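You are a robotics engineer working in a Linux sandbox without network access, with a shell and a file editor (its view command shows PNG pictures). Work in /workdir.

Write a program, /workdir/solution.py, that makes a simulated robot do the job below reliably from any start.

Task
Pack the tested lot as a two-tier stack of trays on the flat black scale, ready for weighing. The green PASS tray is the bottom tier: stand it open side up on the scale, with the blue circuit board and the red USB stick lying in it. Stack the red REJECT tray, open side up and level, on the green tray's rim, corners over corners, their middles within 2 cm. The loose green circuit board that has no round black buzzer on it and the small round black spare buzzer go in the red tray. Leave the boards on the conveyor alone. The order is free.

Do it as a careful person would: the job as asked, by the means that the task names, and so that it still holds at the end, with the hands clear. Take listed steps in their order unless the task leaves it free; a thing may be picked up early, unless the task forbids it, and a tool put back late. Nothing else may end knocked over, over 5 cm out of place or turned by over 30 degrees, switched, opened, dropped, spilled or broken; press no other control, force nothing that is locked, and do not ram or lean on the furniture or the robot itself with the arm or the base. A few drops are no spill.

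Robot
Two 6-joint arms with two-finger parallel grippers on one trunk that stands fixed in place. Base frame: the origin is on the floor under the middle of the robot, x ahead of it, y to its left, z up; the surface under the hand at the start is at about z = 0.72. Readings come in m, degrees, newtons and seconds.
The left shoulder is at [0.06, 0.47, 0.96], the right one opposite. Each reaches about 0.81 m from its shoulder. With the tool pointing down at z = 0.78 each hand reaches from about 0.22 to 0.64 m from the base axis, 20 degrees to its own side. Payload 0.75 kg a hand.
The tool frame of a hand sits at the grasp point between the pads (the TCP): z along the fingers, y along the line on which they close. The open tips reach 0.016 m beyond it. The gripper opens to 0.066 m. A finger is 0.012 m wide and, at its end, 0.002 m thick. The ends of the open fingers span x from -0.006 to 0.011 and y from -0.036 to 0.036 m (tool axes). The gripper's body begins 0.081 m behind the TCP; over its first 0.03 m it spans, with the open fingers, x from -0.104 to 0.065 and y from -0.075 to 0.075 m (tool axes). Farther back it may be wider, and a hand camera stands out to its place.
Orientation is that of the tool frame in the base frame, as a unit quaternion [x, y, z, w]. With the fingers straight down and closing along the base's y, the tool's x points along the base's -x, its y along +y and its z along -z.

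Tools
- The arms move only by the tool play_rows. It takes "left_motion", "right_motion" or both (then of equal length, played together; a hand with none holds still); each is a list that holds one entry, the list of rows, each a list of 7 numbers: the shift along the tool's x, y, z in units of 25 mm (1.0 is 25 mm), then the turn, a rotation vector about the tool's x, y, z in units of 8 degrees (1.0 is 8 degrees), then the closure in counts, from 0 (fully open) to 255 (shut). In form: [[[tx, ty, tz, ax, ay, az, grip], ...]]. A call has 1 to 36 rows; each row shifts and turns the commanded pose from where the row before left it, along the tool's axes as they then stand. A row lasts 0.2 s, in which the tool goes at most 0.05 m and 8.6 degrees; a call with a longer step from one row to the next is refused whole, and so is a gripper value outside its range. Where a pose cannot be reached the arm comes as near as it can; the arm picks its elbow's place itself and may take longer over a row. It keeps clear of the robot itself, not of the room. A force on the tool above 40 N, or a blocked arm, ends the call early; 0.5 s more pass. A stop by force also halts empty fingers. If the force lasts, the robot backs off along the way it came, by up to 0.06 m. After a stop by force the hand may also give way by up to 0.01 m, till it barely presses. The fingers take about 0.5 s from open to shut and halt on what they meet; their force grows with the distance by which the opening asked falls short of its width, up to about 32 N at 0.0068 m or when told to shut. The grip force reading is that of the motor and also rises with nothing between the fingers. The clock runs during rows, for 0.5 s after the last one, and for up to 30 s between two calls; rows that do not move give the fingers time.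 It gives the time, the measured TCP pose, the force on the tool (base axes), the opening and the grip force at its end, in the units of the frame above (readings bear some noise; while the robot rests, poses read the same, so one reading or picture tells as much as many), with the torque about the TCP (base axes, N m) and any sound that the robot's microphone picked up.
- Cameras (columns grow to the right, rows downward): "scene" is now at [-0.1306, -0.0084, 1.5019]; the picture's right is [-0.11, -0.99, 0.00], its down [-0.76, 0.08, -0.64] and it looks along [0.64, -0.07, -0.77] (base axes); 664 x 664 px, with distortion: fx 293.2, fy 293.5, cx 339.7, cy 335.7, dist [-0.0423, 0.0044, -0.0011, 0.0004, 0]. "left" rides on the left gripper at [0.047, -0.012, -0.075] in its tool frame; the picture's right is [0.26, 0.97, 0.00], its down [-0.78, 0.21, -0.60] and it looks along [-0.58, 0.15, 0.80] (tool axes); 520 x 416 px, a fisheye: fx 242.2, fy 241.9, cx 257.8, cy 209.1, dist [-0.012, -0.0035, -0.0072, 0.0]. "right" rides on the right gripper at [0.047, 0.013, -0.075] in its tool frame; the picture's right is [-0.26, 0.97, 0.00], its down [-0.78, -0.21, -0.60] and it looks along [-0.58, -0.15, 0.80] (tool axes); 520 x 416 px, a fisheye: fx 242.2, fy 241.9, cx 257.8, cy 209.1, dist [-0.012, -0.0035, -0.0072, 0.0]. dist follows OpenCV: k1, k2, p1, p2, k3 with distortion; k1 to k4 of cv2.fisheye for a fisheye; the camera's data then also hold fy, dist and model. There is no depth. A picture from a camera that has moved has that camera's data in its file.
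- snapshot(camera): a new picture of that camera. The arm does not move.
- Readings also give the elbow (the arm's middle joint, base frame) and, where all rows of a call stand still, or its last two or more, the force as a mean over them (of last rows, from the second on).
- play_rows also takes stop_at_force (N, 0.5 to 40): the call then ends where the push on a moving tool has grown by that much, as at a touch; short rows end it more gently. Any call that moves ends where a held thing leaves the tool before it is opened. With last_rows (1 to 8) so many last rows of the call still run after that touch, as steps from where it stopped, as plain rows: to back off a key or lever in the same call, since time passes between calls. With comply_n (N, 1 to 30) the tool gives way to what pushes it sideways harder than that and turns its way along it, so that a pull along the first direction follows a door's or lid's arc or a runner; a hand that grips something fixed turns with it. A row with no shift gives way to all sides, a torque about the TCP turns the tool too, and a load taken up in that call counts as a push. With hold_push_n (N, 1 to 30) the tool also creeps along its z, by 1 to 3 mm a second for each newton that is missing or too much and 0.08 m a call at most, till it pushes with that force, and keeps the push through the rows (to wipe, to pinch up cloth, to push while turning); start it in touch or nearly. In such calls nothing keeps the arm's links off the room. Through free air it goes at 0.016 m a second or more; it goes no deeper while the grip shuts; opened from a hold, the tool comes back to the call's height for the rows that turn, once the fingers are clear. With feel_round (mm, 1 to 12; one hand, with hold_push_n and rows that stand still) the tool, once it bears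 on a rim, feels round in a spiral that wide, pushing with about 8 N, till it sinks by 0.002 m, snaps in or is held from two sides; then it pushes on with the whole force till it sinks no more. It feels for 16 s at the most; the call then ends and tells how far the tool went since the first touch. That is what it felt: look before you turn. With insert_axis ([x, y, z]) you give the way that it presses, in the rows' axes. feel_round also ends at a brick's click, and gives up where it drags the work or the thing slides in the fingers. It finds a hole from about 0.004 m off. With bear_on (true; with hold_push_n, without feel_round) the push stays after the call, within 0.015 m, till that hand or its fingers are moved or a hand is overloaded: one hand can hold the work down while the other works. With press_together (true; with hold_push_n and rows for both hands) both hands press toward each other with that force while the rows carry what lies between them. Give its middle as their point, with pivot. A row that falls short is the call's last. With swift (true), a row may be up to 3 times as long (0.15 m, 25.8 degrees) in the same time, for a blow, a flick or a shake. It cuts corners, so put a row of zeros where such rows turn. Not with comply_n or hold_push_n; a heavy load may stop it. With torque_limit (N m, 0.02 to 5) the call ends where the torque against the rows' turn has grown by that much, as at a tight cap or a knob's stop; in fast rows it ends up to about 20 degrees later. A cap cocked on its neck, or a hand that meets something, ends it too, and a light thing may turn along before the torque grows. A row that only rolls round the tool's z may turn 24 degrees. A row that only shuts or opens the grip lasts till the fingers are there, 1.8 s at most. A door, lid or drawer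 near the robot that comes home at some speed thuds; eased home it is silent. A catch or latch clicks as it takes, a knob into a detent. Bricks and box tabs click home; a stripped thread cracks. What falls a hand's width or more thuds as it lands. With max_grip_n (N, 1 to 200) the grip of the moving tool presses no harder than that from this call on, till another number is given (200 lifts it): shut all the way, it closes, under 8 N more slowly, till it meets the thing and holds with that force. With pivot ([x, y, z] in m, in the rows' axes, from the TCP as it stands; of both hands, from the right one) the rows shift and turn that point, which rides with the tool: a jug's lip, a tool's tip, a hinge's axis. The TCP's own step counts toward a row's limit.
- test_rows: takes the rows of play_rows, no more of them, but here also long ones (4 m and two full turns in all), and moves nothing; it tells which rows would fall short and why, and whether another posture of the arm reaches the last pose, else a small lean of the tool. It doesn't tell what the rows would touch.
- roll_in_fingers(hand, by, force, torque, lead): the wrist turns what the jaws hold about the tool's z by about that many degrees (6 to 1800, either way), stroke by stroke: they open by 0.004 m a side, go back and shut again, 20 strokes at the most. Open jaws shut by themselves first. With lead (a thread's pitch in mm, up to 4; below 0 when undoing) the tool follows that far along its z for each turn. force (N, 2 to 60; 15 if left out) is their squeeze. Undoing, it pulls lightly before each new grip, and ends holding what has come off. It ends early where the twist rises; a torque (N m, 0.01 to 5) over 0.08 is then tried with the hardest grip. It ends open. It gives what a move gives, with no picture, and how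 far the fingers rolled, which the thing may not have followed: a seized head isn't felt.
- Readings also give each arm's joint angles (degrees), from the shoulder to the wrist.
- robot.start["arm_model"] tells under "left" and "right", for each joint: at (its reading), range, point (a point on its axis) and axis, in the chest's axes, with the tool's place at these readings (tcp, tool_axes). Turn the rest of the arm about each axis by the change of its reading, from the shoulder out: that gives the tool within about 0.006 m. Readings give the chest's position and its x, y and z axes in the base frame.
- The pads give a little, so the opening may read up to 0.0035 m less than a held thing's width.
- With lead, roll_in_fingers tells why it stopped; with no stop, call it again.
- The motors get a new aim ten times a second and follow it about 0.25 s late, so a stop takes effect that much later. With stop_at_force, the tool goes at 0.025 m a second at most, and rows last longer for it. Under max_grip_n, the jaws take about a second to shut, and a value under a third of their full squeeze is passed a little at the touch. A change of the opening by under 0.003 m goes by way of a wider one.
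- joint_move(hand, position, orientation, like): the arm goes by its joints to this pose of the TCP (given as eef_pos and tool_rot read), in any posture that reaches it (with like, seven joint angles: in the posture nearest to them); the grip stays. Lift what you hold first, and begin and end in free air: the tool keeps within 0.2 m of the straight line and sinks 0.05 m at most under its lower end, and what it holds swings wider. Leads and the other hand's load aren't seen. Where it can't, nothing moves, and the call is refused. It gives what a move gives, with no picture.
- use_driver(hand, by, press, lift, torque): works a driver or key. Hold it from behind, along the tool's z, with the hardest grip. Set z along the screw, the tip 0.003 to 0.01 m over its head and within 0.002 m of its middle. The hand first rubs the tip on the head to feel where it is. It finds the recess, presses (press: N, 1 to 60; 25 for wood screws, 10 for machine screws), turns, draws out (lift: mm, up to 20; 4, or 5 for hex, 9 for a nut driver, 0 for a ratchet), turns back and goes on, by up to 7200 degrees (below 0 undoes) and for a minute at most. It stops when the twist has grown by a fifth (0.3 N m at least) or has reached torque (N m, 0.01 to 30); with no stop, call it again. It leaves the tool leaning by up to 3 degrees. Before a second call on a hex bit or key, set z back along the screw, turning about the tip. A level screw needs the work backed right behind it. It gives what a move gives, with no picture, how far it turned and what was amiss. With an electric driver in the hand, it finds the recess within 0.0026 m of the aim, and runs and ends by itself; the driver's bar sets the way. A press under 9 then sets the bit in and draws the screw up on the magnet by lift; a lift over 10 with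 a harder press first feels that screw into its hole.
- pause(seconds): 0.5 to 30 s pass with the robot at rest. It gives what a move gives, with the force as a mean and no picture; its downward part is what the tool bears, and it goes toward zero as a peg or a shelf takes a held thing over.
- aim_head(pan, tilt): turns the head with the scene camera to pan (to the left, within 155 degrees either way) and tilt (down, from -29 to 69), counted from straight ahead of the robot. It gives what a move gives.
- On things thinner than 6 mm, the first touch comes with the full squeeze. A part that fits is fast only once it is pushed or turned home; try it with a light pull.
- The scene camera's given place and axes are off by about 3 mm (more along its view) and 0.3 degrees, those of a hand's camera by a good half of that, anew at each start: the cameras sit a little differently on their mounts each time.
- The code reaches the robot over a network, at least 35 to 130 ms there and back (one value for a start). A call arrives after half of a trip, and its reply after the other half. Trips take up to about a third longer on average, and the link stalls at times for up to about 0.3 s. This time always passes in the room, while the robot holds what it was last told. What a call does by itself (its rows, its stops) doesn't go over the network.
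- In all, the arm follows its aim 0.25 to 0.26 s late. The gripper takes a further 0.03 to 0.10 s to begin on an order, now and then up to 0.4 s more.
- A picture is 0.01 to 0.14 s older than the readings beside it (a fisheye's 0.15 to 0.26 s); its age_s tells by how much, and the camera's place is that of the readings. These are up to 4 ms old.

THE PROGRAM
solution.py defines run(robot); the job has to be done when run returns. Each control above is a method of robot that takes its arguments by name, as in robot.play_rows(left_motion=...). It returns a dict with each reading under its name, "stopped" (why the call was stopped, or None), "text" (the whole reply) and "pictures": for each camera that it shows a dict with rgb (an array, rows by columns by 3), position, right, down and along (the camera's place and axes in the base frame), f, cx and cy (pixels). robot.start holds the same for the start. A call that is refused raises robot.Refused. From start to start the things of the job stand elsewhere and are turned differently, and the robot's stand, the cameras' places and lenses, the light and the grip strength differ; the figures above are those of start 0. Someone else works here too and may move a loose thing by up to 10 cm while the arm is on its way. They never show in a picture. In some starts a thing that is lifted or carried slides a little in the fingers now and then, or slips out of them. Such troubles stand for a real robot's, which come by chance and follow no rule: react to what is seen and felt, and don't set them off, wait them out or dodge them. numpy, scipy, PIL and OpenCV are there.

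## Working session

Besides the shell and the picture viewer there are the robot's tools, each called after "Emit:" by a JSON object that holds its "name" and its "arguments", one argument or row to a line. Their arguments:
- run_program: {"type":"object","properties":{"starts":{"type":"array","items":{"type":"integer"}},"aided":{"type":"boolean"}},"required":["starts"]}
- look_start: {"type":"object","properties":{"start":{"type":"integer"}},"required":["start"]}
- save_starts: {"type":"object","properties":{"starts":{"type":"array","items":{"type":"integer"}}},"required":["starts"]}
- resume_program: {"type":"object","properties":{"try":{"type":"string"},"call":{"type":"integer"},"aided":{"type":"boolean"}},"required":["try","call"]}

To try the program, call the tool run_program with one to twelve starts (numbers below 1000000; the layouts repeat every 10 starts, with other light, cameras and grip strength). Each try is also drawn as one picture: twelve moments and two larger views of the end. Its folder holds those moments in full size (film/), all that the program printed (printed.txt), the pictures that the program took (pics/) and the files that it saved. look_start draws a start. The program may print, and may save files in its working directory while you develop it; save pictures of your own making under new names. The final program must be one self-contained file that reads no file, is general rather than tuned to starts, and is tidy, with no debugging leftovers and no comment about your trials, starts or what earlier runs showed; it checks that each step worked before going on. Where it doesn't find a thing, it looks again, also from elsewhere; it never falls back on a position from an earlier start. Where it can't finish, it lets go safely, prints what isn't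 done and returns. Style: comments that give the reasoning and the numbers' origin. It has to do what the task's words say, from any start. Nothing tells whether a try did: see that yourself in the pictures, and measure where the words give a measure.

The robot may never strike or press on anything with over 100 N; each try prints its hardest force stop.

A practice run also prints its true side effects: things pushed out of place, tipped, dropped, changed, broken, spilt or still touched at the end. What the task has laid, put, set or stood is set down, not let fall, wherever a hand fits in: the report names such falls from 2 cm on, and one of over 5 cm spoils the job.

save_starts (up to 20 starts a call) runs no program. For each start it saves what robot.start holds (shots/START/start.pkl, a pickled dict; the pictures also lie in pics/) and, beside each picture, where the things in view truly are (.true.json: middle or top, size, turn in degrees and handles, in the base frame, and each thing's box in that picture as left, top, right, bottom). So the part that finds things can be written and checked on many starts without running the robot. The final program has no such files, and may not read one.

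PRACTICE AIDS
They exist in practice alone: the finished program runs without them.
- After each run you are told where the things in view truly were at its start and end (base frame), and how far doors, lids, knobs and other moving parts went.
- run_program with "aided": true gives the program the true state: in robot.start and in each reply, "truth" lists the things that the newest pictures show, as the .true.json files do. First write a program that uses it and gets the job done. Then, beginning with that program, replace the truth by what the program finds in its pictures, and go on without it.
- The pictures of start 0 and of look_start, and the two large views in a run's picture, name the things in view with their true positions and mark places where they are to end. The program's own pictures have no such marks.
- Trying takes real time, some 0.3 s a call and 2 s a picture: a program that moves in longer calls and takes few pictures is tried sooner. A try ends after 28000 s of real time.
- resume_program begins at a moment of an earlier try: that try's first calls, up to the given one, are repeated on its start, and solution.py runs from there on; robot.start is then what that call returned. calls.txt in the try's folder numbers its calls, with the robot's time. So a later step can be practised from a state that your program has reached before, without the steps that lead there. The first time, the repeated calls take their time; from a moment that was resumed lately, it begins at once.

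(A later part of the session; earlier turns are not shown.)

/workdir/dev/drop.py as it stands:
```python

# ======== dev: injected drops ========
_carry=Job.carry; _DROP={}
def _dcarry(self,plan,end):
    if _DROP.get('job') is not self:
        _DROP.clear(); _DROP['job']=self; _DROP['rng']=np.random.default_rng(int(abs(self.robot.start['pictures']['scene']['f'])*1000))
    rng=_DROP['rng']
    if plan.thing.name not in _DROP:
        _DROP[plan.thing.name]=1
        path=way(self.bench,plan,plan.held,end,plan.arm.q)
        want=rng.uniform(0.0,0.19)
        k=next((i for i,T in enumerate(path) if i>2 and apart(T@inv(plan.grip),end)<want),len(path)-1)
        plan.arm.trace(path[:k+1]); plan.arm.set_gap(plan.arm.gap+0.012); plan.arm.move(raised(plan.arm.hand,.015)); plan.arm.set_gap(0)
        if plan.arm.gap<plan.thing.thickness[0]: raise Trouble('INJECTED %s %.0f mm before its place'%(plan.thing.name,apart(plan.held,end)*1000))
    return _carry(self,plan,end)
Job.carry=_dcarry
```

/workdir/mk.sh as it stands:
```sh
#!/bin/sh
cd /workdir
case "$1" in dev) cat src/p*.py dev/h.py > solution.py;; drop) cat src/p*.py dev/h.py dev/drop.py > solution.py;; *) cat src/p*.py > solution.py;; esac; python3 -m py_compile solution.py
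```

Emit:
{"name": "run_program", "arguments": {
  "starts": [1230,1231,1232,1233,1234,1235,1236,1237,1238,1239]
}}

```text
start 1230: the program ran to its end; ended at 501 s after 258 calls; force stops 0; side effects: none; picture: runs/019_start1230/film.png
truly, at the start (base frame, m): pass tray middle [0.38, 0.102, 0.737], turned -90.0 degrees; kitchen scale pan top [0.428, -0.098, 0.738], turned -90.0 degrees; circuit board middle [0.546, 0.141, 0.727], turned -89.0 degrees; pass tray top [0.38, 0.102, 0.723], turned -90.0 degrees; usb stick middle [0.474, -0.226, 0.724], turned 5.0 degrees; reject tray middle [0.378, -0.402, 0.737], turned -90.0 degrees; circuit board without a buzzer middle [0.337, 0.368, 0.726], turned -82.0 degrees; reject tray top [0.378, -0.402, 0.723], turned -90.0 degrees; kitchen scale tare button middle [0.324, -0.153, 0.739], slid to -0.0 (shut 0.0, open 0.002); kitchen scale middle [0.41, -0.098, 0.729], turned -90.0 degrees; black stop button middle [0.6, 0.33, 0.779], slid to -0.0 (shut 0.0, open 0.005); number five board carrier middle [0.63, -0.048, 0.733], turned 0.0 degrees; green start button middle [0.6, 0.39, 0.779], slid to -0.0 (shut 0.0, open 0.005); right switch lead middle [0.774, -0.233, 0.853]
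truly, at the end (base frame, m): pass tray middle [0.421, -0.096, 0.755], turned -89.0 degrees; kitchen scale pan top [0.428, -0.098, 0.738], turned -90.0 degrees; pass tray top [0.421, -0.096, 0.741], turned -89.0 degrees; reject tray middle [0.422, -0.094, 0.79], turned 91.0 degrees; circuit board without a buzzer middle [0.423, -0.11, 0.783], turned 1.0 degrees; reject tray top [0.422, -0.094, 0.776], turned 91.0 degrees; spare buzzer middle [0.393, -0.049, 0.782], turned 110.0 degrees; kitchen scale tare button middle [0.324, -0.153, 0.739], slid to -0.0 (shut 0.0, open 0.002); station selector middle [0.6, 0.455, 0.784], turned to 60.0 degrees (shut 0.0, open 120.0); green start button middle [0.6, 0.39, 0.779], slid to -0.0 (shut 0.0, open 0.005); speed dial middle [0.6, 0.525, 0.784], turned to 60.0 degrees (shut 0.0, open 120.0); black stop button middle [0.6, 0.33, 0.779], slid to -0.0 (shut 0.0, open 0.005); kitchen scale middle [0.41, -0.098, 0.729], turned -90.0 degrees; direction switch middle [0.6, 0.595, 0.784], turned to 90.0 degrees (shut 0.0, open 90.0)
truly, parts that move: kitchen scale tare button slides from 0 (shut) to 2 (open) mm: -0 at the start, -0 to -0 on the way, -0 at the end; black stop button slides from 0 (shut) to 5 (open) mm: -0 at the start, -0 to -0 on the way, -0 at the end; green start button slides from 0 (shut) to 5 (open) mm: -0 at the start, -0 to -0 on the way, -0 at the end; station selector turns from 0 (shut) to 120 (open) degrees: 60 at the start, 60 to 60 on the way, 60 at the end; speed dial turns from 0 (shut) to 120 (open) degrees: 60 at the start, 60 to 60 on the way, 60 at the end; direction switch turns from 0 (shut) to 90 (open) degrees: 90 at the start, 90 to 90 on the way, 90 at the end; main switch turns from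 0 (shut) to 90 (open) degrees: 90 at the start, 90 to 90 on the way, 90 at the end; red emergency stop slides from 0 (shut) to 8 (open) mm: 0 at the start, 0 to 0 on the way, 0 at the end

start 1231: the program ran to its end; ended at 446 s after 213 calls; force stops 0; side effects: none; picture: runs/019_start1231/film.png
truly, at the start (base frame, m): pass tray middle [0.354, 0.275, 0.737], turned -91.0 degrees; kitchen scale pan top [0.428, 0.056, 0.738], turned -90.0 degrees; circuit board middle [0.486, 0.192, 0.727], turned 86.0 degrees; pass tray top [0.354, 0.275, 0.723], turned -91.0 degrees; usb stick middle [0.46, -0.325, 0.724], turned -70.0 degrees; reject tray middle [0.35, -0.175, 0.737], turned -90.0 degrees; circuit board without a buzzer middle [0.341, 0.479, 0.726], turned 156.0 degrees; reject tray top [0.35, -0.175, 0.723], turned -90.0 degrees; spare buzzer middle [0.465, -0.251, 0.725], turned -47.0 degrees; black stop button middle [0.6, 0.33, 0.779], slid to -0.0 (shut 0.0, open 0.005); green start button middle [0.6, 0.39, 0.779], slid to -0.0 (shut 0.0, open 0.005); station selector middle [0.6, 0.455, 0.784], turned to 60.0 degrees (shut 0.0, open 120.0); red emergency stop middle [0.695, 0.335, 0.799], slid to 0.0 (shut 0.0, open 0.008); speed dial middle [0.6, 0.525, 0.784], turned to 60.0 degrees (shut 0.0, open 120.0); kitchen scale tare button middle [0.324, 0.001, 0.739], slid to -0.0 (shut 0.0, open 0.002); left cylinder cable middle [0.782, 0.309, 0.851]
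truly, at the end (base frame, m): pass tray middle [0.42, 0.055, 0.755], turned -92.0 degrees; kitchen scale pan top [0.428, 0.056, 0.738], turned -90.0 degrees; pass tray top [0.42, 0.055, 0.741], turned -92.0 degrees; reject tray middle [0.421, 0.054, 0.79], turned -92.0 degrees; circuit board without a buzzer middle [0.425, 0.062, 0.783], turned 178.0 degrees; reject tray top [0.421, 0.054, 0.776], turned -92.0 degrees; spare buzzer middle [0.394, 0.005, 0.782], turned -20.0 degrees; station selector middle [0.6, 0.455, 0.784], turned to 60.0 degrees (shut 0.0, open 120.0); green start button middle [0.6, 0.39, 0.779], slid to -0.0 (shut 0.0, open 0.005); speed dial middle [0.6, 0.525, 0.784], turned to 60.0 degrees (shut 0.0, open 120.0); black stop button middle [0.6, 0.33, 0.779], slid to -0.0 (shut 0.0, open 0.005); direction switch middle [0.6, 0.595, 0.784], turned to 90.0 degrees (shut 0.0, open 90.0); red emergency stop middle [0.695, 0.335, 0.799], slid to 0.0 (shut 0.0, open 0.008); kitchen scale tare button middle [0.324, 0.001, 0.739], slid to -0.0 (shut 0.0, open 0.002)
truly, parts that move: black stop button slides from 0 (shut) to 5 (open) mm: -0 at the start, -0 to -0 on the way, -0 at the end; green start button slides from 0 (shut) to 5 (open) mm: -0 at the start, -0 to -0 on the way, -0 at the end; station selector turns from 0 (shut) to 120 (open) degrees: 60 at the start, 60 to 60 on the way, 60 at the end; red emergency stop slides from 0 (shut) to 8 (open) mm: 0 at the start, 0 to 0 on the way, 0 at the end; speed dial turns from 0 (shut) to 120 (open) degrees: 60 at the start, 60 to 60 on the way, 60 at the end; kitchen scale tare button slides from 0 (shut) to 2 (open) mm: -0 at the start, -0 to -0 on the way, -0 at the end; direction switch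 turns from 0 (shut) to 90 (open) degrees: 90 at the start, 90 to 90 on the way, 90 at the end; main switch turns from 0 (shut) to 90 (open) degrees: 90 at the start, 90 to 90 on the way, 90 at the end

start 1232: the program ran to its end; ended at 476 s after 224 calls; force stops 0; side effects: none; picture: runs/019_start1232/film.png
truly, at the start (base frame, m): pass tray middle [0.294, 0.134, 0.737], turned -89.0 degrees; kitchen scale pan top [0.378, -0.082, 0.738], turned -90.0 degrees; circuit board middle [0.457, 0.101, 0.727], turned 148.0 degrees; pass tray top [0.294, 0.134, 0.723], turned -89.0 degrees; usb stick middle [0.575, -0.283, 0.724], turned -105.0 degrees; reject tray middle [0.365, -0.406, 0.737], turned -90.0 degrees; circuit board without a buzzer middle [0.407, 0.346, 0.726], turned -90.0 degrees; reject tray top [0.365, -0.406, 0.723], turned -90.0 degrees; kitchen scale tare button middle [0.274, -0.137, 0.739], slid to -0.0 (shut 0.0, open 0.002); kitchen scale middle [0.36, -0.082, 0.729], turned -90.0 degrees; black stop button middle [0.55, 0.28, 0.779], slid to -0.0 (shut 0.0, open 0.005); green start button middle [0.55, 0.34, 0.779], slid to -0.0 (shut 0.0, open 0.005); number five board carrier middle [0.58, -0.032, 0.733], turned 0.0 degrees; red emergency stop middle [0.645, 0.285, 0.799], slid to 0.0 (shut 0.0, open 0.008); station selector middle [0.55, 0.405, 0.784], turned to 60.0 degrees (shut 0.0, open 120.0); left switch lead middle [0.724, 0.217, 0.853]
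truly, at the end (base frame, m): pass tray middle [0.373, -0.084, 0.755], turned -90.0 degrees; kitchen scale pan top [0.378, -0.082, 0.738], turned -90.0 degrees; pass tray top [0.373, -0.084, 0.741], turned -90.0 degrees; reject tray middle [0.373, -0.083, 0.79], turned 90.0 degrees; circuit board without a buzzer middle [0.374, -0.09, 0.783], turned 180.0 degrees; reject tray top [0.373, -0.083, 0.776], turned 90.0 degrees; spare buzzer middle [0.341, -0.029, 0.782], turned 112.0 degrees; station selector middle [0.55, 0.405, 0.784], turned to 60.0 degrees (shut 0.0, open 120.0); speed dial middle [0.55, 0.475, 0.784], turned to 60.0 degrees (shut 0.0, open 120.0); green start button middle [0.55, 0.34, 0.779], slid to -0.0 (shut 0.0, open 0.005); direction switch middle [0.55, 0.545, 0.784], turned to 90.0 degrees (shut 0.0, open 90.0); kitchen scale tare button middle [0.274, -0.137, 0.739], slid to -0.0 (shut 0.0, open 0.002); black stop button middle [0.55, 0.28, 0.779], slid to -0.0 (shut 0.0, open 0.005); kitchen scale middle [0.36, -0.082, 0.729], turned -90.0 degrees; red emergency stop middle [0.645, 0.285, 0.799], slid to 0.0 (shut 0.0, open 0.008)
truly, parts that move: kitchen scale tare button slides from 0 (shut) to 2 (open) mm: -0 at the start, -0 to -0 on the way, -0 at the end; black stop button slides from 0 (shut) to 5 (open) mm: -0 at the start, -0 to -0 on the way, -0 at the end; green start button slides from 0 (shut) to 5 (open) mm: -0 at the start, -0 to -0 on the way, -0 at the end; red emergency stop slides from 0 (shut) to 8 (open) mm: 0 at the start, 0 to 0 on the way, 0 at the end; station selector turns from 0 (shut) to 120 (open) degrees: 60 at the start, 60 to 60 on the way, 60 at the end; speed dial turns from 0 (shut) to 120 (open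) degrees: 60 at the start, 60 to 60 on the way, 60 at the end; direction switch turns from 0 (shut) to 90 (open) degrees: 90 at the start, 90 to 90 on the way, 90 at the end; main switch turns from 0 (shut) to 90 (open) degrees: 90 at the start, 90 to 90 on the way, 90 at the end

start 1233: the program ran to its end; ended at 457 s after 233 calls; force stops 0; side effects: none; picture: runs/019_start1233/film.png
truly, at the start (base frame, m): pass tray middle [0.294, 0.219, 0.737], turned 76.0 degrees; kitchen scale pan top [0.378, 0.023, 0.738], turned -90.0 degrees; circuit board middle [0.45, 0.228, 0.727], turned 155.0 degrees; pass tray top [0.294, 0.219, 0.723], turned 76.0 degrees; usb stick middle [0.375, -0.301, 0.724], turned 65.0 degrees; reject tray middle [0.3, -0.158, 0.737], turned -90.0 degrees; circuit board without a buzzer middle [0.392, 0.421, 0.726], turned -134.0 degrees; reject tray top [0.3, -0.158, 0.723], turned -90.0 degrees; spare buzzer middle [0.562, -0.117, 0.725], turned 48.0 degrees; black stop button middle [0.55, 0.28, 0.779], slid to -0.0 (shut 0.0, open 0.005); green start button middle [0.55, 0.34, 0.779], slid to -0.0 (shut 0.0, open 0.005); red emergency stop middle [0.645, 0.285, 0.799], slid to 0.0 (shut 0.0, open 0.008); station selector middle [0.55, 0.405, 0.784], turned to 60.0 degrees (shut 0.0, open 120.0); kitchen scale tare button middle [0.274, -0.032, 0.739], slid to -0.0 (shut 0.0, open 0.002); kitchen scale middle [0.36, 0.023, 0.729], turned -90.0 degrees; left switch lead middle [0.724, 0.217, 0.853]
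truly, at the end (base frame, m): pass tray middle [0.373, 0.015, 0.755], turned 90.0 degrees; kitchen scale pan top [0.378, 0.023, 0.738], turned -90.0 degrees; pass tray top [0.373, 0.015, 0.741], turned 90.0 degrees; usb stick middle [0.379, -0.027, 0.746], turned 1.0 degrees; reject tray middle [0.374, 0.017, 0.79], turned -90.0 degrees; circuit board without a buzzer middle [0.375, 0.027, 0.783], turned 179.0 degrees; reject tray top [0.374, 0.017, 0.776], turned -90.0 degrees; spare buzzer middle [0.403, -0.033, 0.782], turned 16.0 degrees; speed dial middle [0.55, 0.475, 0.784], turned to 60.0 degrees (shut 0.0, open 120.0); station selector middle [0.55, 0.405, 0.784], turned to 60.0 degrees (shut 0.0, open 120.0); direction switch middle [0.55, 0.545, 0.784], turned to 90.0 degrees (shut 0.0, open 90.0); green start button middle [0.55, 0.34, 0.779], slid to -0.0 (shut 0.0, open 0.005); black stop button middle [0.55, 0.28, 0.779], slid to -0.0 (shut 0.0, open 0.005); kitchen scale tare button middle [0.274, -0.032, 0.739], slid to -0.0 (shut 0.0, open 0.002); red emergency stop middle [0.645, 0.285, 0.799], slid to 0.0 (shut 0.0, open 0.008); blue spot switch middle [0.645, 0.615, 0.784], turned to 90.0 degrees (shut 0.0, open 90.0)
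truly, parts that move: black stop button slides from 0 (shut) to 5 (open) mm: -0 at the start, -0 to -0 on the way, -0 at the end; green start button slides from 0 (shut) to 5 (open) mm: -0 at the start, -0 to -0 on the way, -0 at the end; red emergency stop slides from 0 (shut) to 8 (open) mm: 0 at the start, 0 to 0 on the way, 0 at the end; station selector turns from 0 (shut) to 120 (open) degrees: 60 at the start, 60 to 60 on the way, 60 at the end; kitchen scale tare button slides from 0 (shut) to 2 (open) mm: -0 at the start, -0 to -0 on the way, -0 at the end; speed dial turns from 0 (shut) to 120 (open) degrees: 60 at the start, 60 to 60 on the way, 60 at the end; direction switch turns from 0 (shut) to 90 (open) degrees: 90 at the start, 90 to 90 on the way, 90 at the end; main switch turns from 0 (shut) to 90 (open) degrees: 90 at the start, 90 to 90 on the way, 90 at the end

start 1234: the program ran to its end; ended at 409 s after 207 calls; force stops 0; side effects: none; picture: runs/019_start1234/film.png
truly, at the start (base frame, m): pass tray middle [0.38, 0.154, 0.737], turned -90.0 degrees; kitchen scale pan top [0.428, -0.046, 0.738], turned -90.0 degrees; circuit board middle [0.495, 0.171, 0.727], turned 0.0 degrees; pass tray top [0.38, 0.154, 0.723], turned -90.0 degrees; usb stick middle [0.571, -0.342, 0.724], turned 155.0 degrees; reject tray middle [0.36, -0.314, 0.737], turned -90.0 degrees; circuit board without a buzzer middle [0.414, 0.321, 0.726], turned 144.0 degrees; reject tray top [0.36, -0.314, 0.723], turned -90.0 degrees; spare buzzer middle [0.55, -0.109, 0.725], turned -87.0 degrees; kitchen scale tare button middle [0.324, -0.101, 0.739], slid to -0.0 (shut 0.0, open 0.002); kitchen scale middle [0.41, -0.046, 0.729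], turned -90.0 degrees; black stop button middle [0.6, 0.33, 0.779], slid to -0.0 (shut 0.0, open 0.005); green start button middle [0.6, 0.39, 0.779], slid to -0.0 (shut 0.0, open 0.005); number five board carrier middle [0.63, 0.004, 0.733], turned 0.0 degrees; right switch lead middle [0.774, -0.233, 0.853]; station selector middle [0.6, 0.455, 0.784], turned to 60.0 degrees (shut 0.0, open 120.0)
truly, at the end (base frame, m): pass tray middle [0.42, -0.046, 0.755], turned -90.0 degrees; kitchen scale pan top [0.428, -0.046, 0.738], turned -90.0 degrees; pass tray top [0.42, -0.046, 0.741], turned -90.0 degrees; reject tray middle [0.42, -0.047, 0.79], turned -90.0 degrees; circuit board without a buzzer middle [0.422, -0.037, 0.783], turned 179.0 degrees; reject tray top [0.42, -0.047, 0.776], turned -90.0 degrees; spare buzzer middle [0.45, -0.097, 0.782], turned -149.0 degrees; kitchen scale tare button middle [0.324, -0.101, 0.739], slid to -0.0 (shut 0.0, open 0.002); station selector middle [0.6, 0.455, 0.784], turned to 60.0 degrees (shut 0.0, open 120.0); green start button middle [0.6, 0.39, 0.779], slid to -0.0 (shut 0.0, open 0.005); speed dial middle [0.6, 0.525, 0.784], turned to 60.0 degrees (shut 0.0, open 120.0); black stop button middle [0.6, 0.33, 0.779], slid to -0.0 (shut 0.0, open 0.005); direction switch middle [0.6, 0.595, 0.784], turned to 90.0 degrees (shut 0.0, open 90.0); kitchen scale middle [0.41, -0.046, 0.729], turned -90.0 degrees
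truly, parts that move: kitchen scale tare button slides from 0 (shut) to 2 (open) mm: -0 at the start, -0 to -0 on the way, -0 at the end; black stop button slides from 0 (shut) to 5 (open) mm: -0 at the start, -0 to -0 on the way, -0 at the end; green start button slides from 0 (shut) to 5 (open) mm: -0 at the start, -0 to -0 on the way, -0 at the end; station selector turns from 0 (shut) to 120 (open) degrees: 60 at the start, 60 to 60 on the way, 60 at the end; speed dial turns from 0 (shut) to 120 (open) degrees: 60 at the start, 60 to 60 on the way, 60 at the end; direction switch turns from 0 (shut) to 90 (open) degrees: 90 at the start, 90 to 90 on the way, 90 at the end; red emergency stop slides from 0 (shut) to 8 (open) mm: 0 at the start, 0 to 0 on the way, 0 at the end

start 1235: the program ran to its end; ended at 429 s after 214 calls; force stops 0; side effects: none; picture: runs/019_start1235/film.png
truly, at the start (base frame, m): pass tray middle [0.304, 0.098, 0.737], turned -175.0 degrees; kitchen scale pan top [0.378, -0.09, 0.738], turned -90.0 degrees; circuit board middle [0.526, 0.157, 0.727], turned 91.0 degrees; pass tray top [0.304, 0.098, 0.723], turned -175.0 degrees; usb stick middle [0.496, -0.336, 0.724], turned -40.0 degrees; reject tray middle [0.331, -0.336, 0.737], turned -90.0 degrees; circuit board without a buzzer middle [0.305, 0.235, 0.726], turned -52.0 degrees; reject tray top [0.331, -0.336, 0.723], turned -90.0 degrees; spare buzzer middle [0.45, -0.24, 0.725], turned 177.0 degrees; kitchen scale tare button middle [0.274, -0.145, 0.739], slid to -0.0 (shut 0.0, open 0.002); kitchen scale middle [0.36, -0.09, 0.729], turned -90.0 degrees; black stop button middle [0.55, 0.33, 0.779], slid to -0.0 (shut 0.0, open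 0.005); number five board carrier middle [0.58, -0.04, 0.733], turned 0.0 degrees; green start button middle [0.55, 0.39, 0.779], slid to -0.0 (shut 0.0, open 0.005); red emergency stop middle [0.645, 0.335, 0.799], slid to 0.0 (shut 0.0, open 0.008); left second amplifier lead middle [0.741, 0.133, 0.846]
truly, at the end (base frame, m): pass tray middle [0.372, -0.091, 0.755], turned 89.0 degrees; kitchen scale pan top [0.378, -0.09, 0.738], turned -90.0 degrees; pass tray top [0.372, -0.091, 0.741], turned 89.0 degrees; reject tray middle [0.371, -0.091, 0.79], turned -91.0 degrees; circuit board without a buzzer middle [0.372, -0.084, 0.783], turned -2.0 degrees; reject tray top [0.371, -0.091, 0.776], turned -91.0 degrees; spare buzzer middle [0.343, -0.142, 0.782], turned 176.0 degrees; station selector middle [0.55, 0.455, 0.784], turned to 60.0 degrees (shut 0.0, open 120.0); kitchen scale tare button middle [0.274, -0.145, 0.739], slid to -0.0 (shut 0.0, open 0.002); green start button middle [0.55, 0.39, 0.779], slid to -0.0 (shut 0.0, open 0.005); speed dial middle [0.55, 0.525, 0.784], turned to 60.0 degrees (shut 0.0, open 120.0); black stop button middle [0.55, 0.33, 0.779], slid to -0.0 (shut 0.0, open 0.005); kitchen scale middle [0.36, -0.09, 0.729], turned -90.0 degrees; main switch middle [0.55, 0.665, 0.784], turned to 90.0 degrees (shut 0.0, open 90.0); red emergency stop middle [0.645, 0.335, 0.799], slid to 0.0 (shut 0.0, open 0.008)
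truly, parts that move: kitchen scale tare button slides from 0 (shut) to 2 (open) mm: -0 at the start, -0 to -0 on the way, -0 at the end; black stop button slides from 0 (shut) to 5 (open) mm: -0 at the start, -0 to -0 on the way, -0 at the end; green start button slides from 0 (shut) to 5 (open) mm: -0 at the start, -0 to -0 on the way, -0 at the end; red emergency stop slides from 0 (shut) to 8 (open) mm: 0 at the start, 0 to 0 on the way, 0 at the end; station selector turns from 0 (shut) to 120 (open) degrees: 60 at the start, 60 to 60 on the way, 60 at the end; speed dial turns from 0 (shut) to 120 (open) degrees: 60 at the start, 60 to 60 on the way, 60 at the end; direction switch turns from 0 (shut) to 90 (open) degrees: 90 at the start, 90 to 90 on the way, 90 at the end; right near clamp jaw slides from 0 (shut) to 60 (open) mm: 0.3 at the start, 0.3 to 0.3 on the way, 0.3 at the end

start 1236: the program ran to its end; ended at 933 s after 462 calls; force stops 0; side effects: none; picture: runs/019_start1236/film.png
truly, at the start (base frame, m): pass tray middle [0.383, 0.231, 0.737], turned 100.0 degrees; kitchen scale pan top [0.428, 0.041, 0.738], turned -90.0 degrees; circuit board middle [0.546, 0.221, 0.727], turned 145.0 degrees; pass tray top [0.383, 0.231, 0.723], turned 100.0 degrees; usb stick middle [0.52, -0.351, 0.724], turned -8.0 degrees; reject tray middle [0.377, -0.272, 0.737], turned -90.0 degrees; circuit board without a buzzer middle [0.473, 0.396, 0.726], turned -7.0 degrees; reject tray top [0.377, -0.272, 0.723], turned -90.0 degrees; spare buzzer middle [0.526, -0.144, 0.725], turned 100.0 degrees; kitchen scale tare button middle [0.324, -0.014, 0.739], slid to -0.0 (shut 0.0, open 0.002); black stop button middle [0.6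, 0.33, 0.779], slid to -0.0 (shut 0.0, open 0.005); kitchen scale middle [0.41, 0.041, 0.729], turned -90.0 degrees; green start button middle [0.6, 0.39, 0.779], slid to -0.0 (shut 0.0, open 0.005); red emergency stop middle [0.695, 0.335, 0.799], slid to 0.0 (shut 0.0, open 0.008); station selector middle [0.6, 0.455, 0.784], turned to 60.0 degrees (shut 0.0, open 120.0); number five board carrier middle [0.63, 0.091, 0.733], turned 0.0 degrees
truly, at the end (base frame, m): pass tray middle [0.425, 0.045, 0.755], turned 92.0 degrees; kitchen scale pan top [0.428, 0.041, 0.738], turned -90.0 degrees; pass tray top [0.425, 0.045, 0.741], turned 92.0 degrees; reject tray middle [0.421, 0.04, 0.79], turned 92.0 degrees; circuit board without a buzzer middle [0.473, 0.396, 0.726], turned -7.0 degrees; reject tray top [0.421, 0.04, 0.776], turned 92.0 degrees; spare buzzer middle [0.394, 0.087, 0.782], turned -105.0 degrees; station selector middle [0.6, 0.455, 0.784], turned to 60.0 degrees (shut 0.0, open 120.0); green start button middle [0.6, 0.39, 0.779], slid to -0.0 (shut 0.0, open 0.005); speed dial middle [0.6, 0.525, 0.784], turned to 60.0 degrees (shut 0.0, open 120.0); black stop button middle [0.6, 0.33, 0.779], slid to -0.0 (shut 0.0, open 0.005); red emergency stop middle [0.695, 0.335, 0.799], slid to 0.0 (shut 0.0, open 0.008); kitchen scale tare button middle [0.324, -0.014, 0.739], slid to -0.0 (shut 0.0, open 0.002)
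truly, parts that move: kitchen scale tare button slides from 0 (shut) to 2 (open) mm: -0 at the start, -0 to -0 on the way, -0 at the end; black stop button slides from 0 (shut) to 5 (open) mm: -0 at the start, -0 to -0 on the way, -0 at the end; green start button slides from 0 (shut) to 5 (open) mm: -0 at the start, -0 to -0 on the way, -0 at the end; red emergency stop slides from 0 (shut) to 8 (open) mm: 0 at the start, 0 to 0 on the way, 0 at the end; station selector turns from 0 (shut) to 120 (open) degrees: 60 at the start, 60 to 60 on the way, 60 at the end; speed dial turns from 0 (shut) to 120 (open) degrees: 60 at the start, 60 to 60 on the way, 60 at the end; direction switch turns from 0 (shut) to 90 (open) degrees: 90 at the start, 90 to 90 on the way, 90 at the end; main switch turns from 0 (shut) to 90 (open) degrees: 90 at the start, 90 to 90 on the way, 90 at the end
Trying again, as the right hand met nothing where it should.
Trying again, as the right hand met nothing where it should.
Trying again, as the right hand met nothing where it should.
Trying again, as the green tray is not where it was seen.
Trying again, as the green tray is not where it was seen.
Not done: putting the green tray on the scale.
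Not done: putting the red tray on the green tray.
Not done: putting the green board in the red tray.

start 1237: the program ran to its end; ended at 441 s after 219 calls; force stops 0; side effects: none; picture: runs/019_start1237/film.png
truly, at the start (base frame, m): pass tray middle [0.363, 0.213, 0.737], turned -174.0 degrees; kitchen scale pan top [0.378, -0.116, 0.738], turned -90.0 degrees; circuit board middle [0.468, 0.099, 0.727], turned 90.0 degrees; pass tray top [0.363, 0.213, 0.723], turned -174.0 degrees; usb stick middle [0.514, -0.249, 0.724], turned -29.0 degrees; reject tray middle [0.346, -0.367, 0.737], turned -90.0 degrees; circuit board without a buzzer middle [0.368, 0.357, 0.726], turned 174.0 degrees; reject tray top [0.346, -0.367, 0.723], turned -90.0 degrees; spare buzzer middle [0.462, -0.26, 0.725], turned 29.0 degrees; kitchen scale tare button middle [0.274, -0.171, 0.739], slid to -0.0 (shut 0.0, open 0.002); black stop button middle [0.55, 0.28, 0.779], slid to -0.0 (shut 0.0, open 0.005); kitchen scale middle [0.36, -0.116, 0.729], turned -90.0 degrees; green start button middle [0.55, 0.34, 0.779], slid to -0.0 (shut 0.0, open 0.005); red emergency stop middle [0.645, 0.285, 0.799], slid to 0.0 (shut 0.0, open 0.008); station selector middle [0.55, 0.405, 0.784], turned to 60.0 degrees (shut 0.0, open 120.0); left switch lead middle [0.724, 0.217, 0.853]
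truly, at the end (base frame, m): pass tray middle [0.371, -0.12, 0.755], turned 89.0 degrees; kitchen scale pan top [0.378, -0.116, 0.738], turned -90.0 degrees; pass tray top [0.371, -0.12, 0.741], turned 89.0 degrees; reject tray middle [0.371, -0.12, 0.79], turned 90.0 degrees; circuit board without a buzzer middle [0.374, -0.131, 0.783], turned 180.0 degrees; reject tray top [0.371, -0.12, 0.776], turned 90.0 degrees; spare buzzer middle [0.397, -0.069, 0.782], turned -153.0 degrees; kitchen scale tare button middle [0.274, -0.171, 0.739], slid to -0.0 (shut 0.0, open 0.002); station selector middle [0.55, 0.405, 0.784], turned to 60.0 degrees (shut 0.0, open 120.0); speed dial middle [0.55, 0.475, 0.784], turned to 60.0 degrees (shut 0.0, open 120.0); green start button middle [0.55, 0.34, 0.779], slid to -0.0 (shut 0.0, open 0.005); direction switch middle [0.55, 0.545, 0.784], turned to 90.0 degrees (shut 0.0, open 90.0); black stop button middle [0.55, 0.28, 0.779], slid to -0.0 (shut 0.0, open 0.005); kitchen scale middle [0.36, -0.116, 0.729], turned -90.0 degrees; red emergency stop middle [0.645, 0.285, 0.799], slid to 0.0 (shut 0.0, open 0.008); blue spot switch middle [0.645, 0.615, 0.784], turned to 90.0 degrees (shut 0.0, open 90.0)
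truly, parts that move: kitchen scale tare button slides from 0 (shut) to 2 (open) mm: -0 at the start, -0 to -0 on the way, -0 at the end; black stop button slides from 0 (shut) to 5 (open) mm: -0 at the start, -0 to -0 on the way, -0 at the end; green start button slides from 0 (shut) to 5 (open) mm: -0 at the start, -0 to -0 on the way, -0 at the end; red emergency stop slides from 0 (shut) to 8 (open) mm: 0 at the start, 0 to 0 on the way, 0 at the end; station selector turns from 0 (shut) to 120 (open) degrees: 60 at the start, 60 to 60 on the way, 60 at the end; speed dial turns from 0 (shut) to 120 (open) degrees: 60 at the start, 60 to 60 on the way, 60 at the end; direction switch turns from 0 (shut) to 90 (open) degrees: 90 at the start, 90 to 90 on the way, 90 at the end; blue spot switch turns from 0 (shut) to 90 (open) degrees: 90 at the start, 90 to 90 on the way, 90 at the end

start 1238: the program ran to its end; ended at 872 s after 409 calls; force stops 0; side effects: none; picture: runs/019_start1238/film.png
truly, at the start (base frame, m): pass tray middle [0.298, 0.158, 0.737], turned 100.0 degrees; kitchen scale pan top [0.407, -0.05, 0.738], turned -90.0 degrees; circuit board middle [0.483, 0.155, 0.727], turned 113.0 degrees; pass tray top [0.298, 0.158, 0.723], turned 100.0 degrees; usb stick middle [0.465, -0.292, 0.724], turned -174.0 degrees; reject tray middle [0.299, -0.365, 0.737], turned -90.0 degrees; circuit board without a buzzer middle [0.455, 0.359, 0.726], turned -85.0 degrees; reject tray top [0.299, -0.365, 0.723], turned -90.0 degrees; spare buzzer middle [0.537, -0.135, 0.725], turned 171.0 degrees; kitchen scale tare button middle [0.303, -0.105, 0.739], slid to -0.0 (shut 0.0, open 0.002); kitchen scale middle [0.389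, -0.05, 0.729], turned -90.0 degrees; number five board carrier middle [0.609, 0.0, 0.733], turned 0.0 degrees; black stop button middle [0.55, 0.28, 0.779], slid to -0.0 (shut 0.0, open 0.005); right cylinder cable middle [0.732, -0.241, 0.851]; right switch lead middle [0.724, -0.283, 0.853]; right amplifier lead middle [0.736, -0.107, 0.814]
truly, at the end (base frame, m): pass tray middle [0.404, -0.042, 0.755], turned 89.0 degrees; kitchen scale pan top [0.407, -0.05, 0.738], turned -90.0 degrees; pass tray top [0.404, -0.042, 0.741], turned 89.0 degrees; reject tray middle [0.404, -0.042, 0.79], turned 90.0 degrees; circuit board without a buzzer middle [0.455, 0.359, 0.726], turned -85.0 degrees; reject tray top [0.404, -0.042, 0.776], turned 90.0 degrees; spare buzzer middle [0.435, 0.009, 0.782], turned -98.0 degrees; speed dial middle [0.55, 0.475, 0.784], turned to 60.0 degrees (shut 0.0, open 120.0); station selector middle [0.55, 0.405, 0.784], turned to 60.0 degrees (shut 0.0, open 120.0); direction switch middle [0.55, 0.545, 0.784], turned to 90.0 degrees (shut 0.0, open 90.0); green start button middle [0.55, 0.34, 0.779], slid to -0.0 (shut 0.0, open 0.005); black stop button middle [0.55, 0.28, 0.779], slid to -0.0 (shut 0.0, open 0.005); kitchen scale tare button middle [0.303, -0.105, 0.739], slid to -0.0 (shut 0.0, open 0.002); red emergency stop middle [0.645, 0.285, 0.799], slid to 0.0 (shut 0.0, open 0.008); kitchen scale middle [0.389, -0.05, 0.729], turned -90.0 degrees; blue spot switch middle [0.645, 0.615, 0.784], turned to 90.0 degrees (shut 0.0, open 90.0)
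truly, parts that move: kitchen scale tare button slides from 0 (shut) to 2 (open) mm: -0 at the start, -0 to -0 on the way, -0 at the end; black stop button slides from 0 (shut) to 5 (open) mm: -0 at the start, -0 to -0 on the way, -0 at the end; station selector turns from 0 (shut) to 120 (open) degrees: 60 at the start, 60 to 60 on the way, 60 at the end; speed dial turns from 0 (shut) to 120 (open) degrees: 60 at the start, 60 to 60 on the way, 60 at the end; green start button slides from 0 (shut) to 5 (open) mm: -0 at the start, -0 to -0 on the way, -0 at the end; direction switch turns from 0 (shut) to 90 (open) degrees: 90 at the start, 90 to 90 on the way, 90 at the end; main switch turns from 0 (shut) to 90 (open) degrees: 90 at the start, 90 to 90 on the way, 90 at the end; right near clamp jaw slides from 0 (shut) to 60 (open) mm: 0.3 at the start, 0.3 to 0.3 on the way, 0.3 at the end
Trying again, as the right hand met nothing where it should.
Trying again, as a move was stopped in row 10 (right hand): the held thing left the tool; the commanded pose is now the measured one.
Not done: putting the red tray on the green tray.
Not done: putting the green board in the red tray.

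start 1239: the program ran to its end; ended at 470 s after 241 calls; force stops 0; side effects: none; picture: runs/019_start1239/film.png
truly, at the start (base frame, m): pass tray middle [0.347, 0.221, 0.737], turned -107.0 degrees; kitchen scale pan top [0.395, 0.0, 0.738], turned -90.0 degrees; circuit board middle [0.597, 0.196, 0.727], turned -130.0 degrees; pass tray top [0.347, 0.221, 0.723], turned -107.0 degrees; usb stick middle [0.568, -0.347, 0.724], turned 168.0 degrees; reject tray middle [0.36, -0.296, 0.737], turned -90.0 degrees; circuit board without a buzzer middle [0.477, 0.331, 0.726], turned 7.0 degrees; reject tray top [0.36, -0.296, 0.723], turned -90.0 degrees; spare buzzer middle [0.401, -0.111, 0.725], turned 0.0 degrees; kitchen scale tare button middle [0.291, -0.055, 0.739], slid to -0.0 (shut 0.0, open 0.002); kitchen scale middle [0.377, 0.0, 0.729], turned -90.0 degrees; black stop button middle [0.6, 0.33, 0.779], slid to -0.0 (shut 0.0, open 0.005); number five board carrier middle [0.597, 0.05, 0.733], turned 0.0 degrees; green start button middle [0.6, 0.39, 0.779], slid to -0.0 (shut 0.0, open 0.005); red emergency stop middle [0.695, 0.335, 0.799], slid to 0.0 (shut 0.0, open 0.008); station selector middle [0.6, 0.455, 0.784], turned to 60.0 degrees (shut 0.0, open 120.0)
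truly, at the end (base frame, m): pass tray middle [0.389, -0.001, 0.755], turned -91.0 degrees; kitchen scale pan top [0.395, 0.0, 0.738], turned -90.0 degrees; pass tray top [0.389, -0.001, 0.741], turned -91.0 degrees; reject tray middle [0.39, -0.001, 0.79], turned -91.0 degrees; circuit board without a buzzer middle [0.392, 0.008, 0.783], turned -2.0 degrees; reject tray top [0.39, -0.001, 0.776], turned -91.0 degrees; spare buzzer middle [0.416, -0.051, 0.782], turned -2.0 degrees; station selector middle [0.6, 0.455, 0.784], turned to 60.0 degrees (shut 0.0, open 120.0); green start button middle [0.6, 0.39, 0.779], slid to -0.0 (shut 0.0, open 0.005); speed dial middle [0.6, 0.525, 0.784], turned to 60.0 degrees (shut 0.0, open 120.0); black stop button middle [0.6, 0.33, 0.779], slid to -0.0 (shut 0.0, open 0.005); direction switch middle [0.6, 0.595, 0.784], turned to 90.0 degrees (shut 0.0, open 90.0); kitchen scale tare button middle [0.291, -0.055, 0.739], slid to -0.0 (shut 0.0, open 0.002); red emergency stop middle [0.695, 0.335, 0.799], slid to 0.0 (shut 0.0, open 0.008)
truly, parts that move: kitchen scale tare button slides from 0 (shut) to 2 (open) mm: -0 at the start, -0 to -0 on the way, -0 at the end; black stop button slides from 0 (shut) to 5 (open) mm: -0 at the start, -0 to -0 on the way, -0 at the end; green start button slides from 0 (shut) to 5 (open) mm: -0 at the start, -0 to -0 on the way, -0 at the end; red emergency stop slides from 0 (shut) to 8 (open) mm: 0 at the start, 0 to 0 on the way, 0 at the end; station selector turns from 0 (shut) to 120 (open) degrees: 60 at the start, 60 to 60 on the way, 60 at the end; speed dial turns from 0 (shut) to 120 (open) degrees: 60 at the start, 60 to 60 on the way, 60 at the end; direction switch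 turns from 0 (shut) to 90 (open) degrees: 90 at the start, 90 to 90 on the way, 90 at the end; main switch turns from 0 (shut) to 90 (open) degrees: 90 at the start, 90 to 90 on the way, 90 at the end
Trying again, as the fingers missed the blue board.
```

View /workdir/runs/019_start1236/film.png

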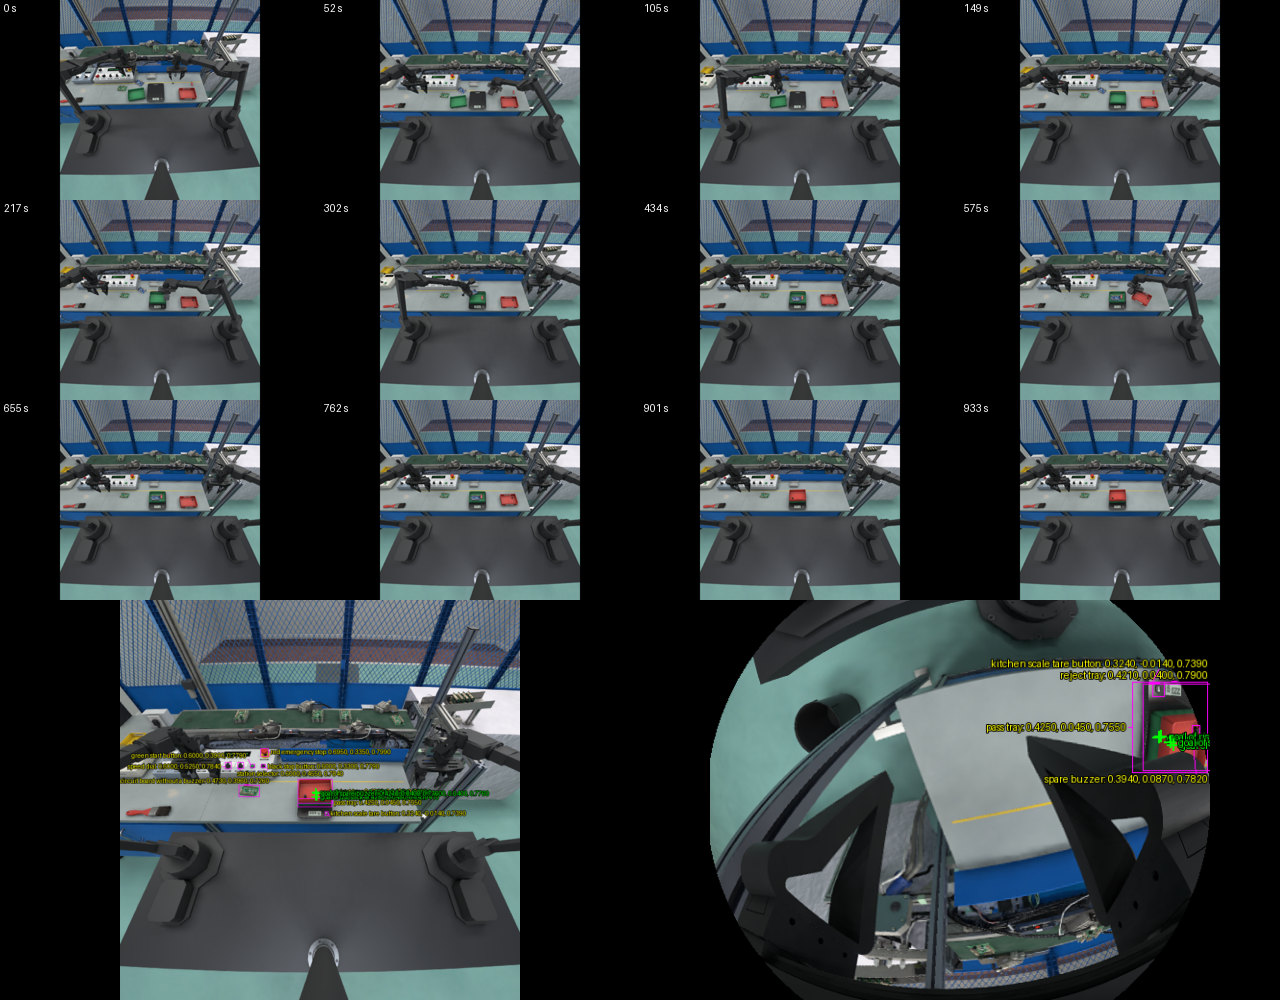

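```bash
cd /workdir && ls runs/019_start1236 runs/019_start1236/film; head -5 runs/019_start1236/calls.txt | cut -c1-200; for s in 1236 1238; do echo "== $s"; awk '{printf "%s ", $0; print ""}' runs/019_start$s/calls.txt | grep -nE "joint_move|scene" | cut -c1-70 | tr '\n' '|' | cut -c1-2500; echo; done
```

```text
runs/019_start1236:
calls.txt
film
film.png
pics
printed.txt
solution.py

runs/019_start1236/film:
00_0s.png
01_52s.png
02_105s.png
03_149s.png
04_217s.png
05_302s.png
06_434s.png
07_575s.png
08_655s.png
09_762s.png
10_901s.png
11_933s.png
1 1.4 s aim_head
2 2.4 s joint_move
3 3.2 s joint_move
4 6.3 s play_rows
5 9.5 s play_rows
== 1236
2:2 2.4 s joint_move |3:3 3.2 s joint_move |

== 1238
2:2 2.2 s joint_move |3:3 3.1 s joint_move |331:331 687.1 s joint_move |
```

```bash
cd /workdir && ./mk.sh dev && echo ok
```

```text
ok
```

Emit:
{"name": "run_program", "arguments": {
  "starts": [1236,1238],
  "aided": true
}}

```text
start 1236: the program ran to its end; ended at 477 s after 219 calls; force stops 0; side effects: none; picture: runs/020_start1236/film.png
truly, at the start (base frame, m): pass tray middle [0.383, 0.231, 0.737], turned 100.0 degrees; kitchen scale pan top [0.428, 0.041, 0.738], turned -90.0 degrees; circuit board middle [0.546, 0.221, 0.727], turned 145.0 degrees; pass tray top [0.383, 0.231, 0.723], turned 100.0 degrees; usb stick middle [0.52, -0.351, 0.724], turned -8.0 degrees; reject tray middle [0.377, -0.272, 0.737], turned -90.0 degrees; circuit board without a buzzer middle [0.473, 0.396, 0.726], turned -7.0 degrees; reject tray top [0.377, -0.272, 0.723], turned -90.0 degrees; spare buzzer middle [0.526, -0.144, 0.725], turned 100.0 degrees; kitchen scale tare button middle [0.324, -0.014, 0.739], slid to -0.0 (shut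 0.0, open 0.002); black stop button middle [0.6, 0.33, 0.779], slid to -0.0 (shut 0.0, open 0.005); kitchen scale middle [0.41, 0.041, 0.729], turned -90.0 degrees; green start button middle [0.6, 0.39, 0.779], slid to -0.0 (shut 0.0, open 0.005); red emergency stop middle [0.695, 0.335, 0.799], slid to 0.0 (shut 0.0, open 0.008); station selector middle [0.6, 0.455, 0.784], turned to 60.0 degrees (shut 0.0, open 120.0); number five board carrier middle [0.63, 0.091, 0.733], turned 0.0 degrees
truly, at the end (base frame, m): pass tray middle [0.412, 0.04, 0.755], turned 91.0 degrees; kitchen scale pan top [0.428, 0.041, 0.738], turned -90.0 degrees; pass tray top [0.412, 0.04, 0.741], turned 91.0 degrees; usb stick middle [0.413, -0.002, 0.746], turned 1.0 degrees; reject tray middle [0.412, 0.041, 0.79], turned -89.0 degrees; circuit board without a buzzer middle [0.473, 0.396, 0.726], turned -7.0 degrees; reject tray top [0.412, 0.041, 0.776], turned -89.0 degrees; spare buzzer middle [0.439, -0.007, 0.782], turned 77.0 degrees; station selector middle [0.6, 0.455, 0.784], turned to 60.0 degrees (shut 0.0, open 120.0); green start button middle [0.6, 0.39, 0.779], slid to -0.0 (shut 0.0, open 0.005); black stop button middle [0.6, 0.33, 0.779], slid to -0.0 (shut 0.0, open 0.005); speed dial middle [0.6, 0.525, 0.784], turned to 60.0 degrees (shut 0.0, open 120.0); red emergency stop middle [0.695, 0.335, 0.799], slid to 0.0 (shut 0.0, open 0.008); kitchen scale tare button middle [0.324, -0.014, 0.739], slid to -0.0 (shut 0.0, open 0.002)
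truly, parts that move: kitchen scale tare button slides from 0 (shut) to 2 (open) mm: -0 at the start, -0 to -0 on the way, -0 at the end; black stop button slides from 0 (shut) to 5 (open) mm: -0 at the start, -0 to -0 on the way, -0 at the end; green start button slides from 0 (shut) to 5 (open) mm: -0 at the start, -0 to -0 on the way, -0 at the end; red emergency stop slides from 0 (shut) to 8 (open) mm: 0 at the start, 0 to 0 on the way, 0 at the end; station selector turns from 0 (shut) to 120 (open) degrees: 60 at the start, 60 to 60 on the way, 60 at the end; speed dial turns from 0 (shut) to 120 (open) degrees: 60 at the start, 60 to 60 on the way, 60 at the end; direction switch turns from 0 (shut) to 90 (open) degrees: 90 at the start, 90 to 90 on the way, 90 at the end; main switch turns from 0 (shut) to 90 (open) degrees: 90 at the start, 90 to 90 on the way, 90 at the end
Trying again, as the green tray is not where it was seen.
Trying again, as the green tray is not where it was seen.
Trying again, as the green tray is not where it was seen.
Trying again, as the green tray is not where it was seen.
Trying again, as the green tray is not where it was seen.
Not done: putting the green tray on the scale.
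Not done: putting the red tray on the green tray.
Not done: putting the green board in the red tray.

start 1238: the program ran to its end; ended at 430 s after 223 calls; force stops 0; side effects: none; picture: runs/020_start1238/film.png
truly, at the start (base frame, m): pass tray middle [0.298, 0.158, 0.737], turned 100.0 degrees; kitchen scale pan top [0.407, -0.05, 0.738], turned -90.0 degrees; circuit board middle [0.483, 0.155, 0.727], turned 113.0 degrees; pass tray top [0.298, 0.158, 0.723], turned 100.0 degrees; usb stick middle [0.465, -0.292, 0.724], turned -174.0 degrees; reject tray middle [0.299, -0.365, 0.737], turned -90.0 degrees; circuit board without a buzzer middle [0.455, 0.359, 0.726], turned -85.0 degrees; reject tray top [0.299, -0.365, 0.723], turned -90.0 degrees; spare buzzer middle [0.537, -0.135, 0.725], turned 171.0 degrees; kitchen scale tare button middle [0.303, -0.105, 0.739], slid to -0.0 (shut 0.0, open 0.002); kitchen scale middle [0.389, -0.05, 0.729], turned -90.0 degrees; number five board carrier middle [0.609, 0.0, 0.733], turned 0.0 degrees; black stop button middle [0.55, 0.28, 0.779], slid to -0.0 (shut 0.0, open 0.005); right cylinder cable middle [0.732, -0.241, 0.851]; right switch lead middle [0.724, -0.283, 0.853]; right amplifier lead middle [0.736, -0.107, 0.814]
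truly, at the end (base frame, m): pass tray middle [0.397, -0.053, 0.755], turned 89.0 degrees; kitchen scale pan top [0.407, -0.05, 0.738], turned -90.0 degrees; pass tray top [0.397, -0.053, 0.741], turned 89.0 degrees; reject tray middle [0.397, -0.052, 0.79], turned 89.0 degrees; circuit board without a buzzer middle [0.399, -0.069, 0.783], turned 178.0 degrees; reject tray top [0.397, -0.052, 0.776], turned 89.0 degrees; spare buzzer middle [0.425, -0.005, 0.782], turned -95.0 degrees; speed dial middle [0.55, 0.475, 0.784], turned to 60.0 degrees (shut 0.0, open 120.0); station selector middle [0.55, 0.405, 0.784], turned to 60.0 degrees (shut 0.0, open 120.0); direction switch middle [0.55, 0.545, 0.784], turned to 90.0 degrees (shut 0.0, open 90.0); green start button middle [0.55, 0.34, 0.779], slid to -0.0 (shut 0.0, open 0.005); black stop button middle [0.55, 0.28, 0.779], slid to -0.0 (shut 0.0, open 0.005); kitchen scale tare button middle [0.303, -0.105, 0.739], slid to -0.0 (shut 0.0, open 0.002); red emergency stop middle [0.645, 0.285, 0.799], slid to 0.0 (shut 0.0, open 0.008); blue spot switch middle [0.645, 0.615, 0.784], turned to 90.0 degrees (shut 0.0, open 90.0); kitchen scale middle [0.389, -0.05, 0.729], turned -90.0 degrees
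truly, parts that move: kitchen scale tare button slides from 0 (shut) to 2 (open) mm: -0 at the start, -0 to -0 on the way, -0 at the end; black stop button slides from 0 (shut) to 5 (open) mm: -0 at the start, -0 to -0 on the way, -0 at the end; station selector turns from 0 (shut) to 120 (open) degrees: 60 at the start, 60 to 60 on the way, 60 at the end; speed dial turns from 0 (shut) to 120 (open) degrees: 60 at the start, 60 to 60 on the way, 60 at the end; green start button slides from 0 (shut) to 5 (open) mm: -0 at the start, -0 to -0 on the way, -0 at the end; direction switch turns from 0 (shut) to 90 (open) degrees: 90 at the start, 90 to 90 on the way, 90 at the end; main switch turns from 0 (shut) to 90 (open) degrees: 90 at the start, 90 to 90 on the way, 90 at the end; right near clamp jaw slides from 0 (shut) to 60 (open) mm: 0.3 at the start, 0.3 to 0.3 on the way, 0.3 at the end
```

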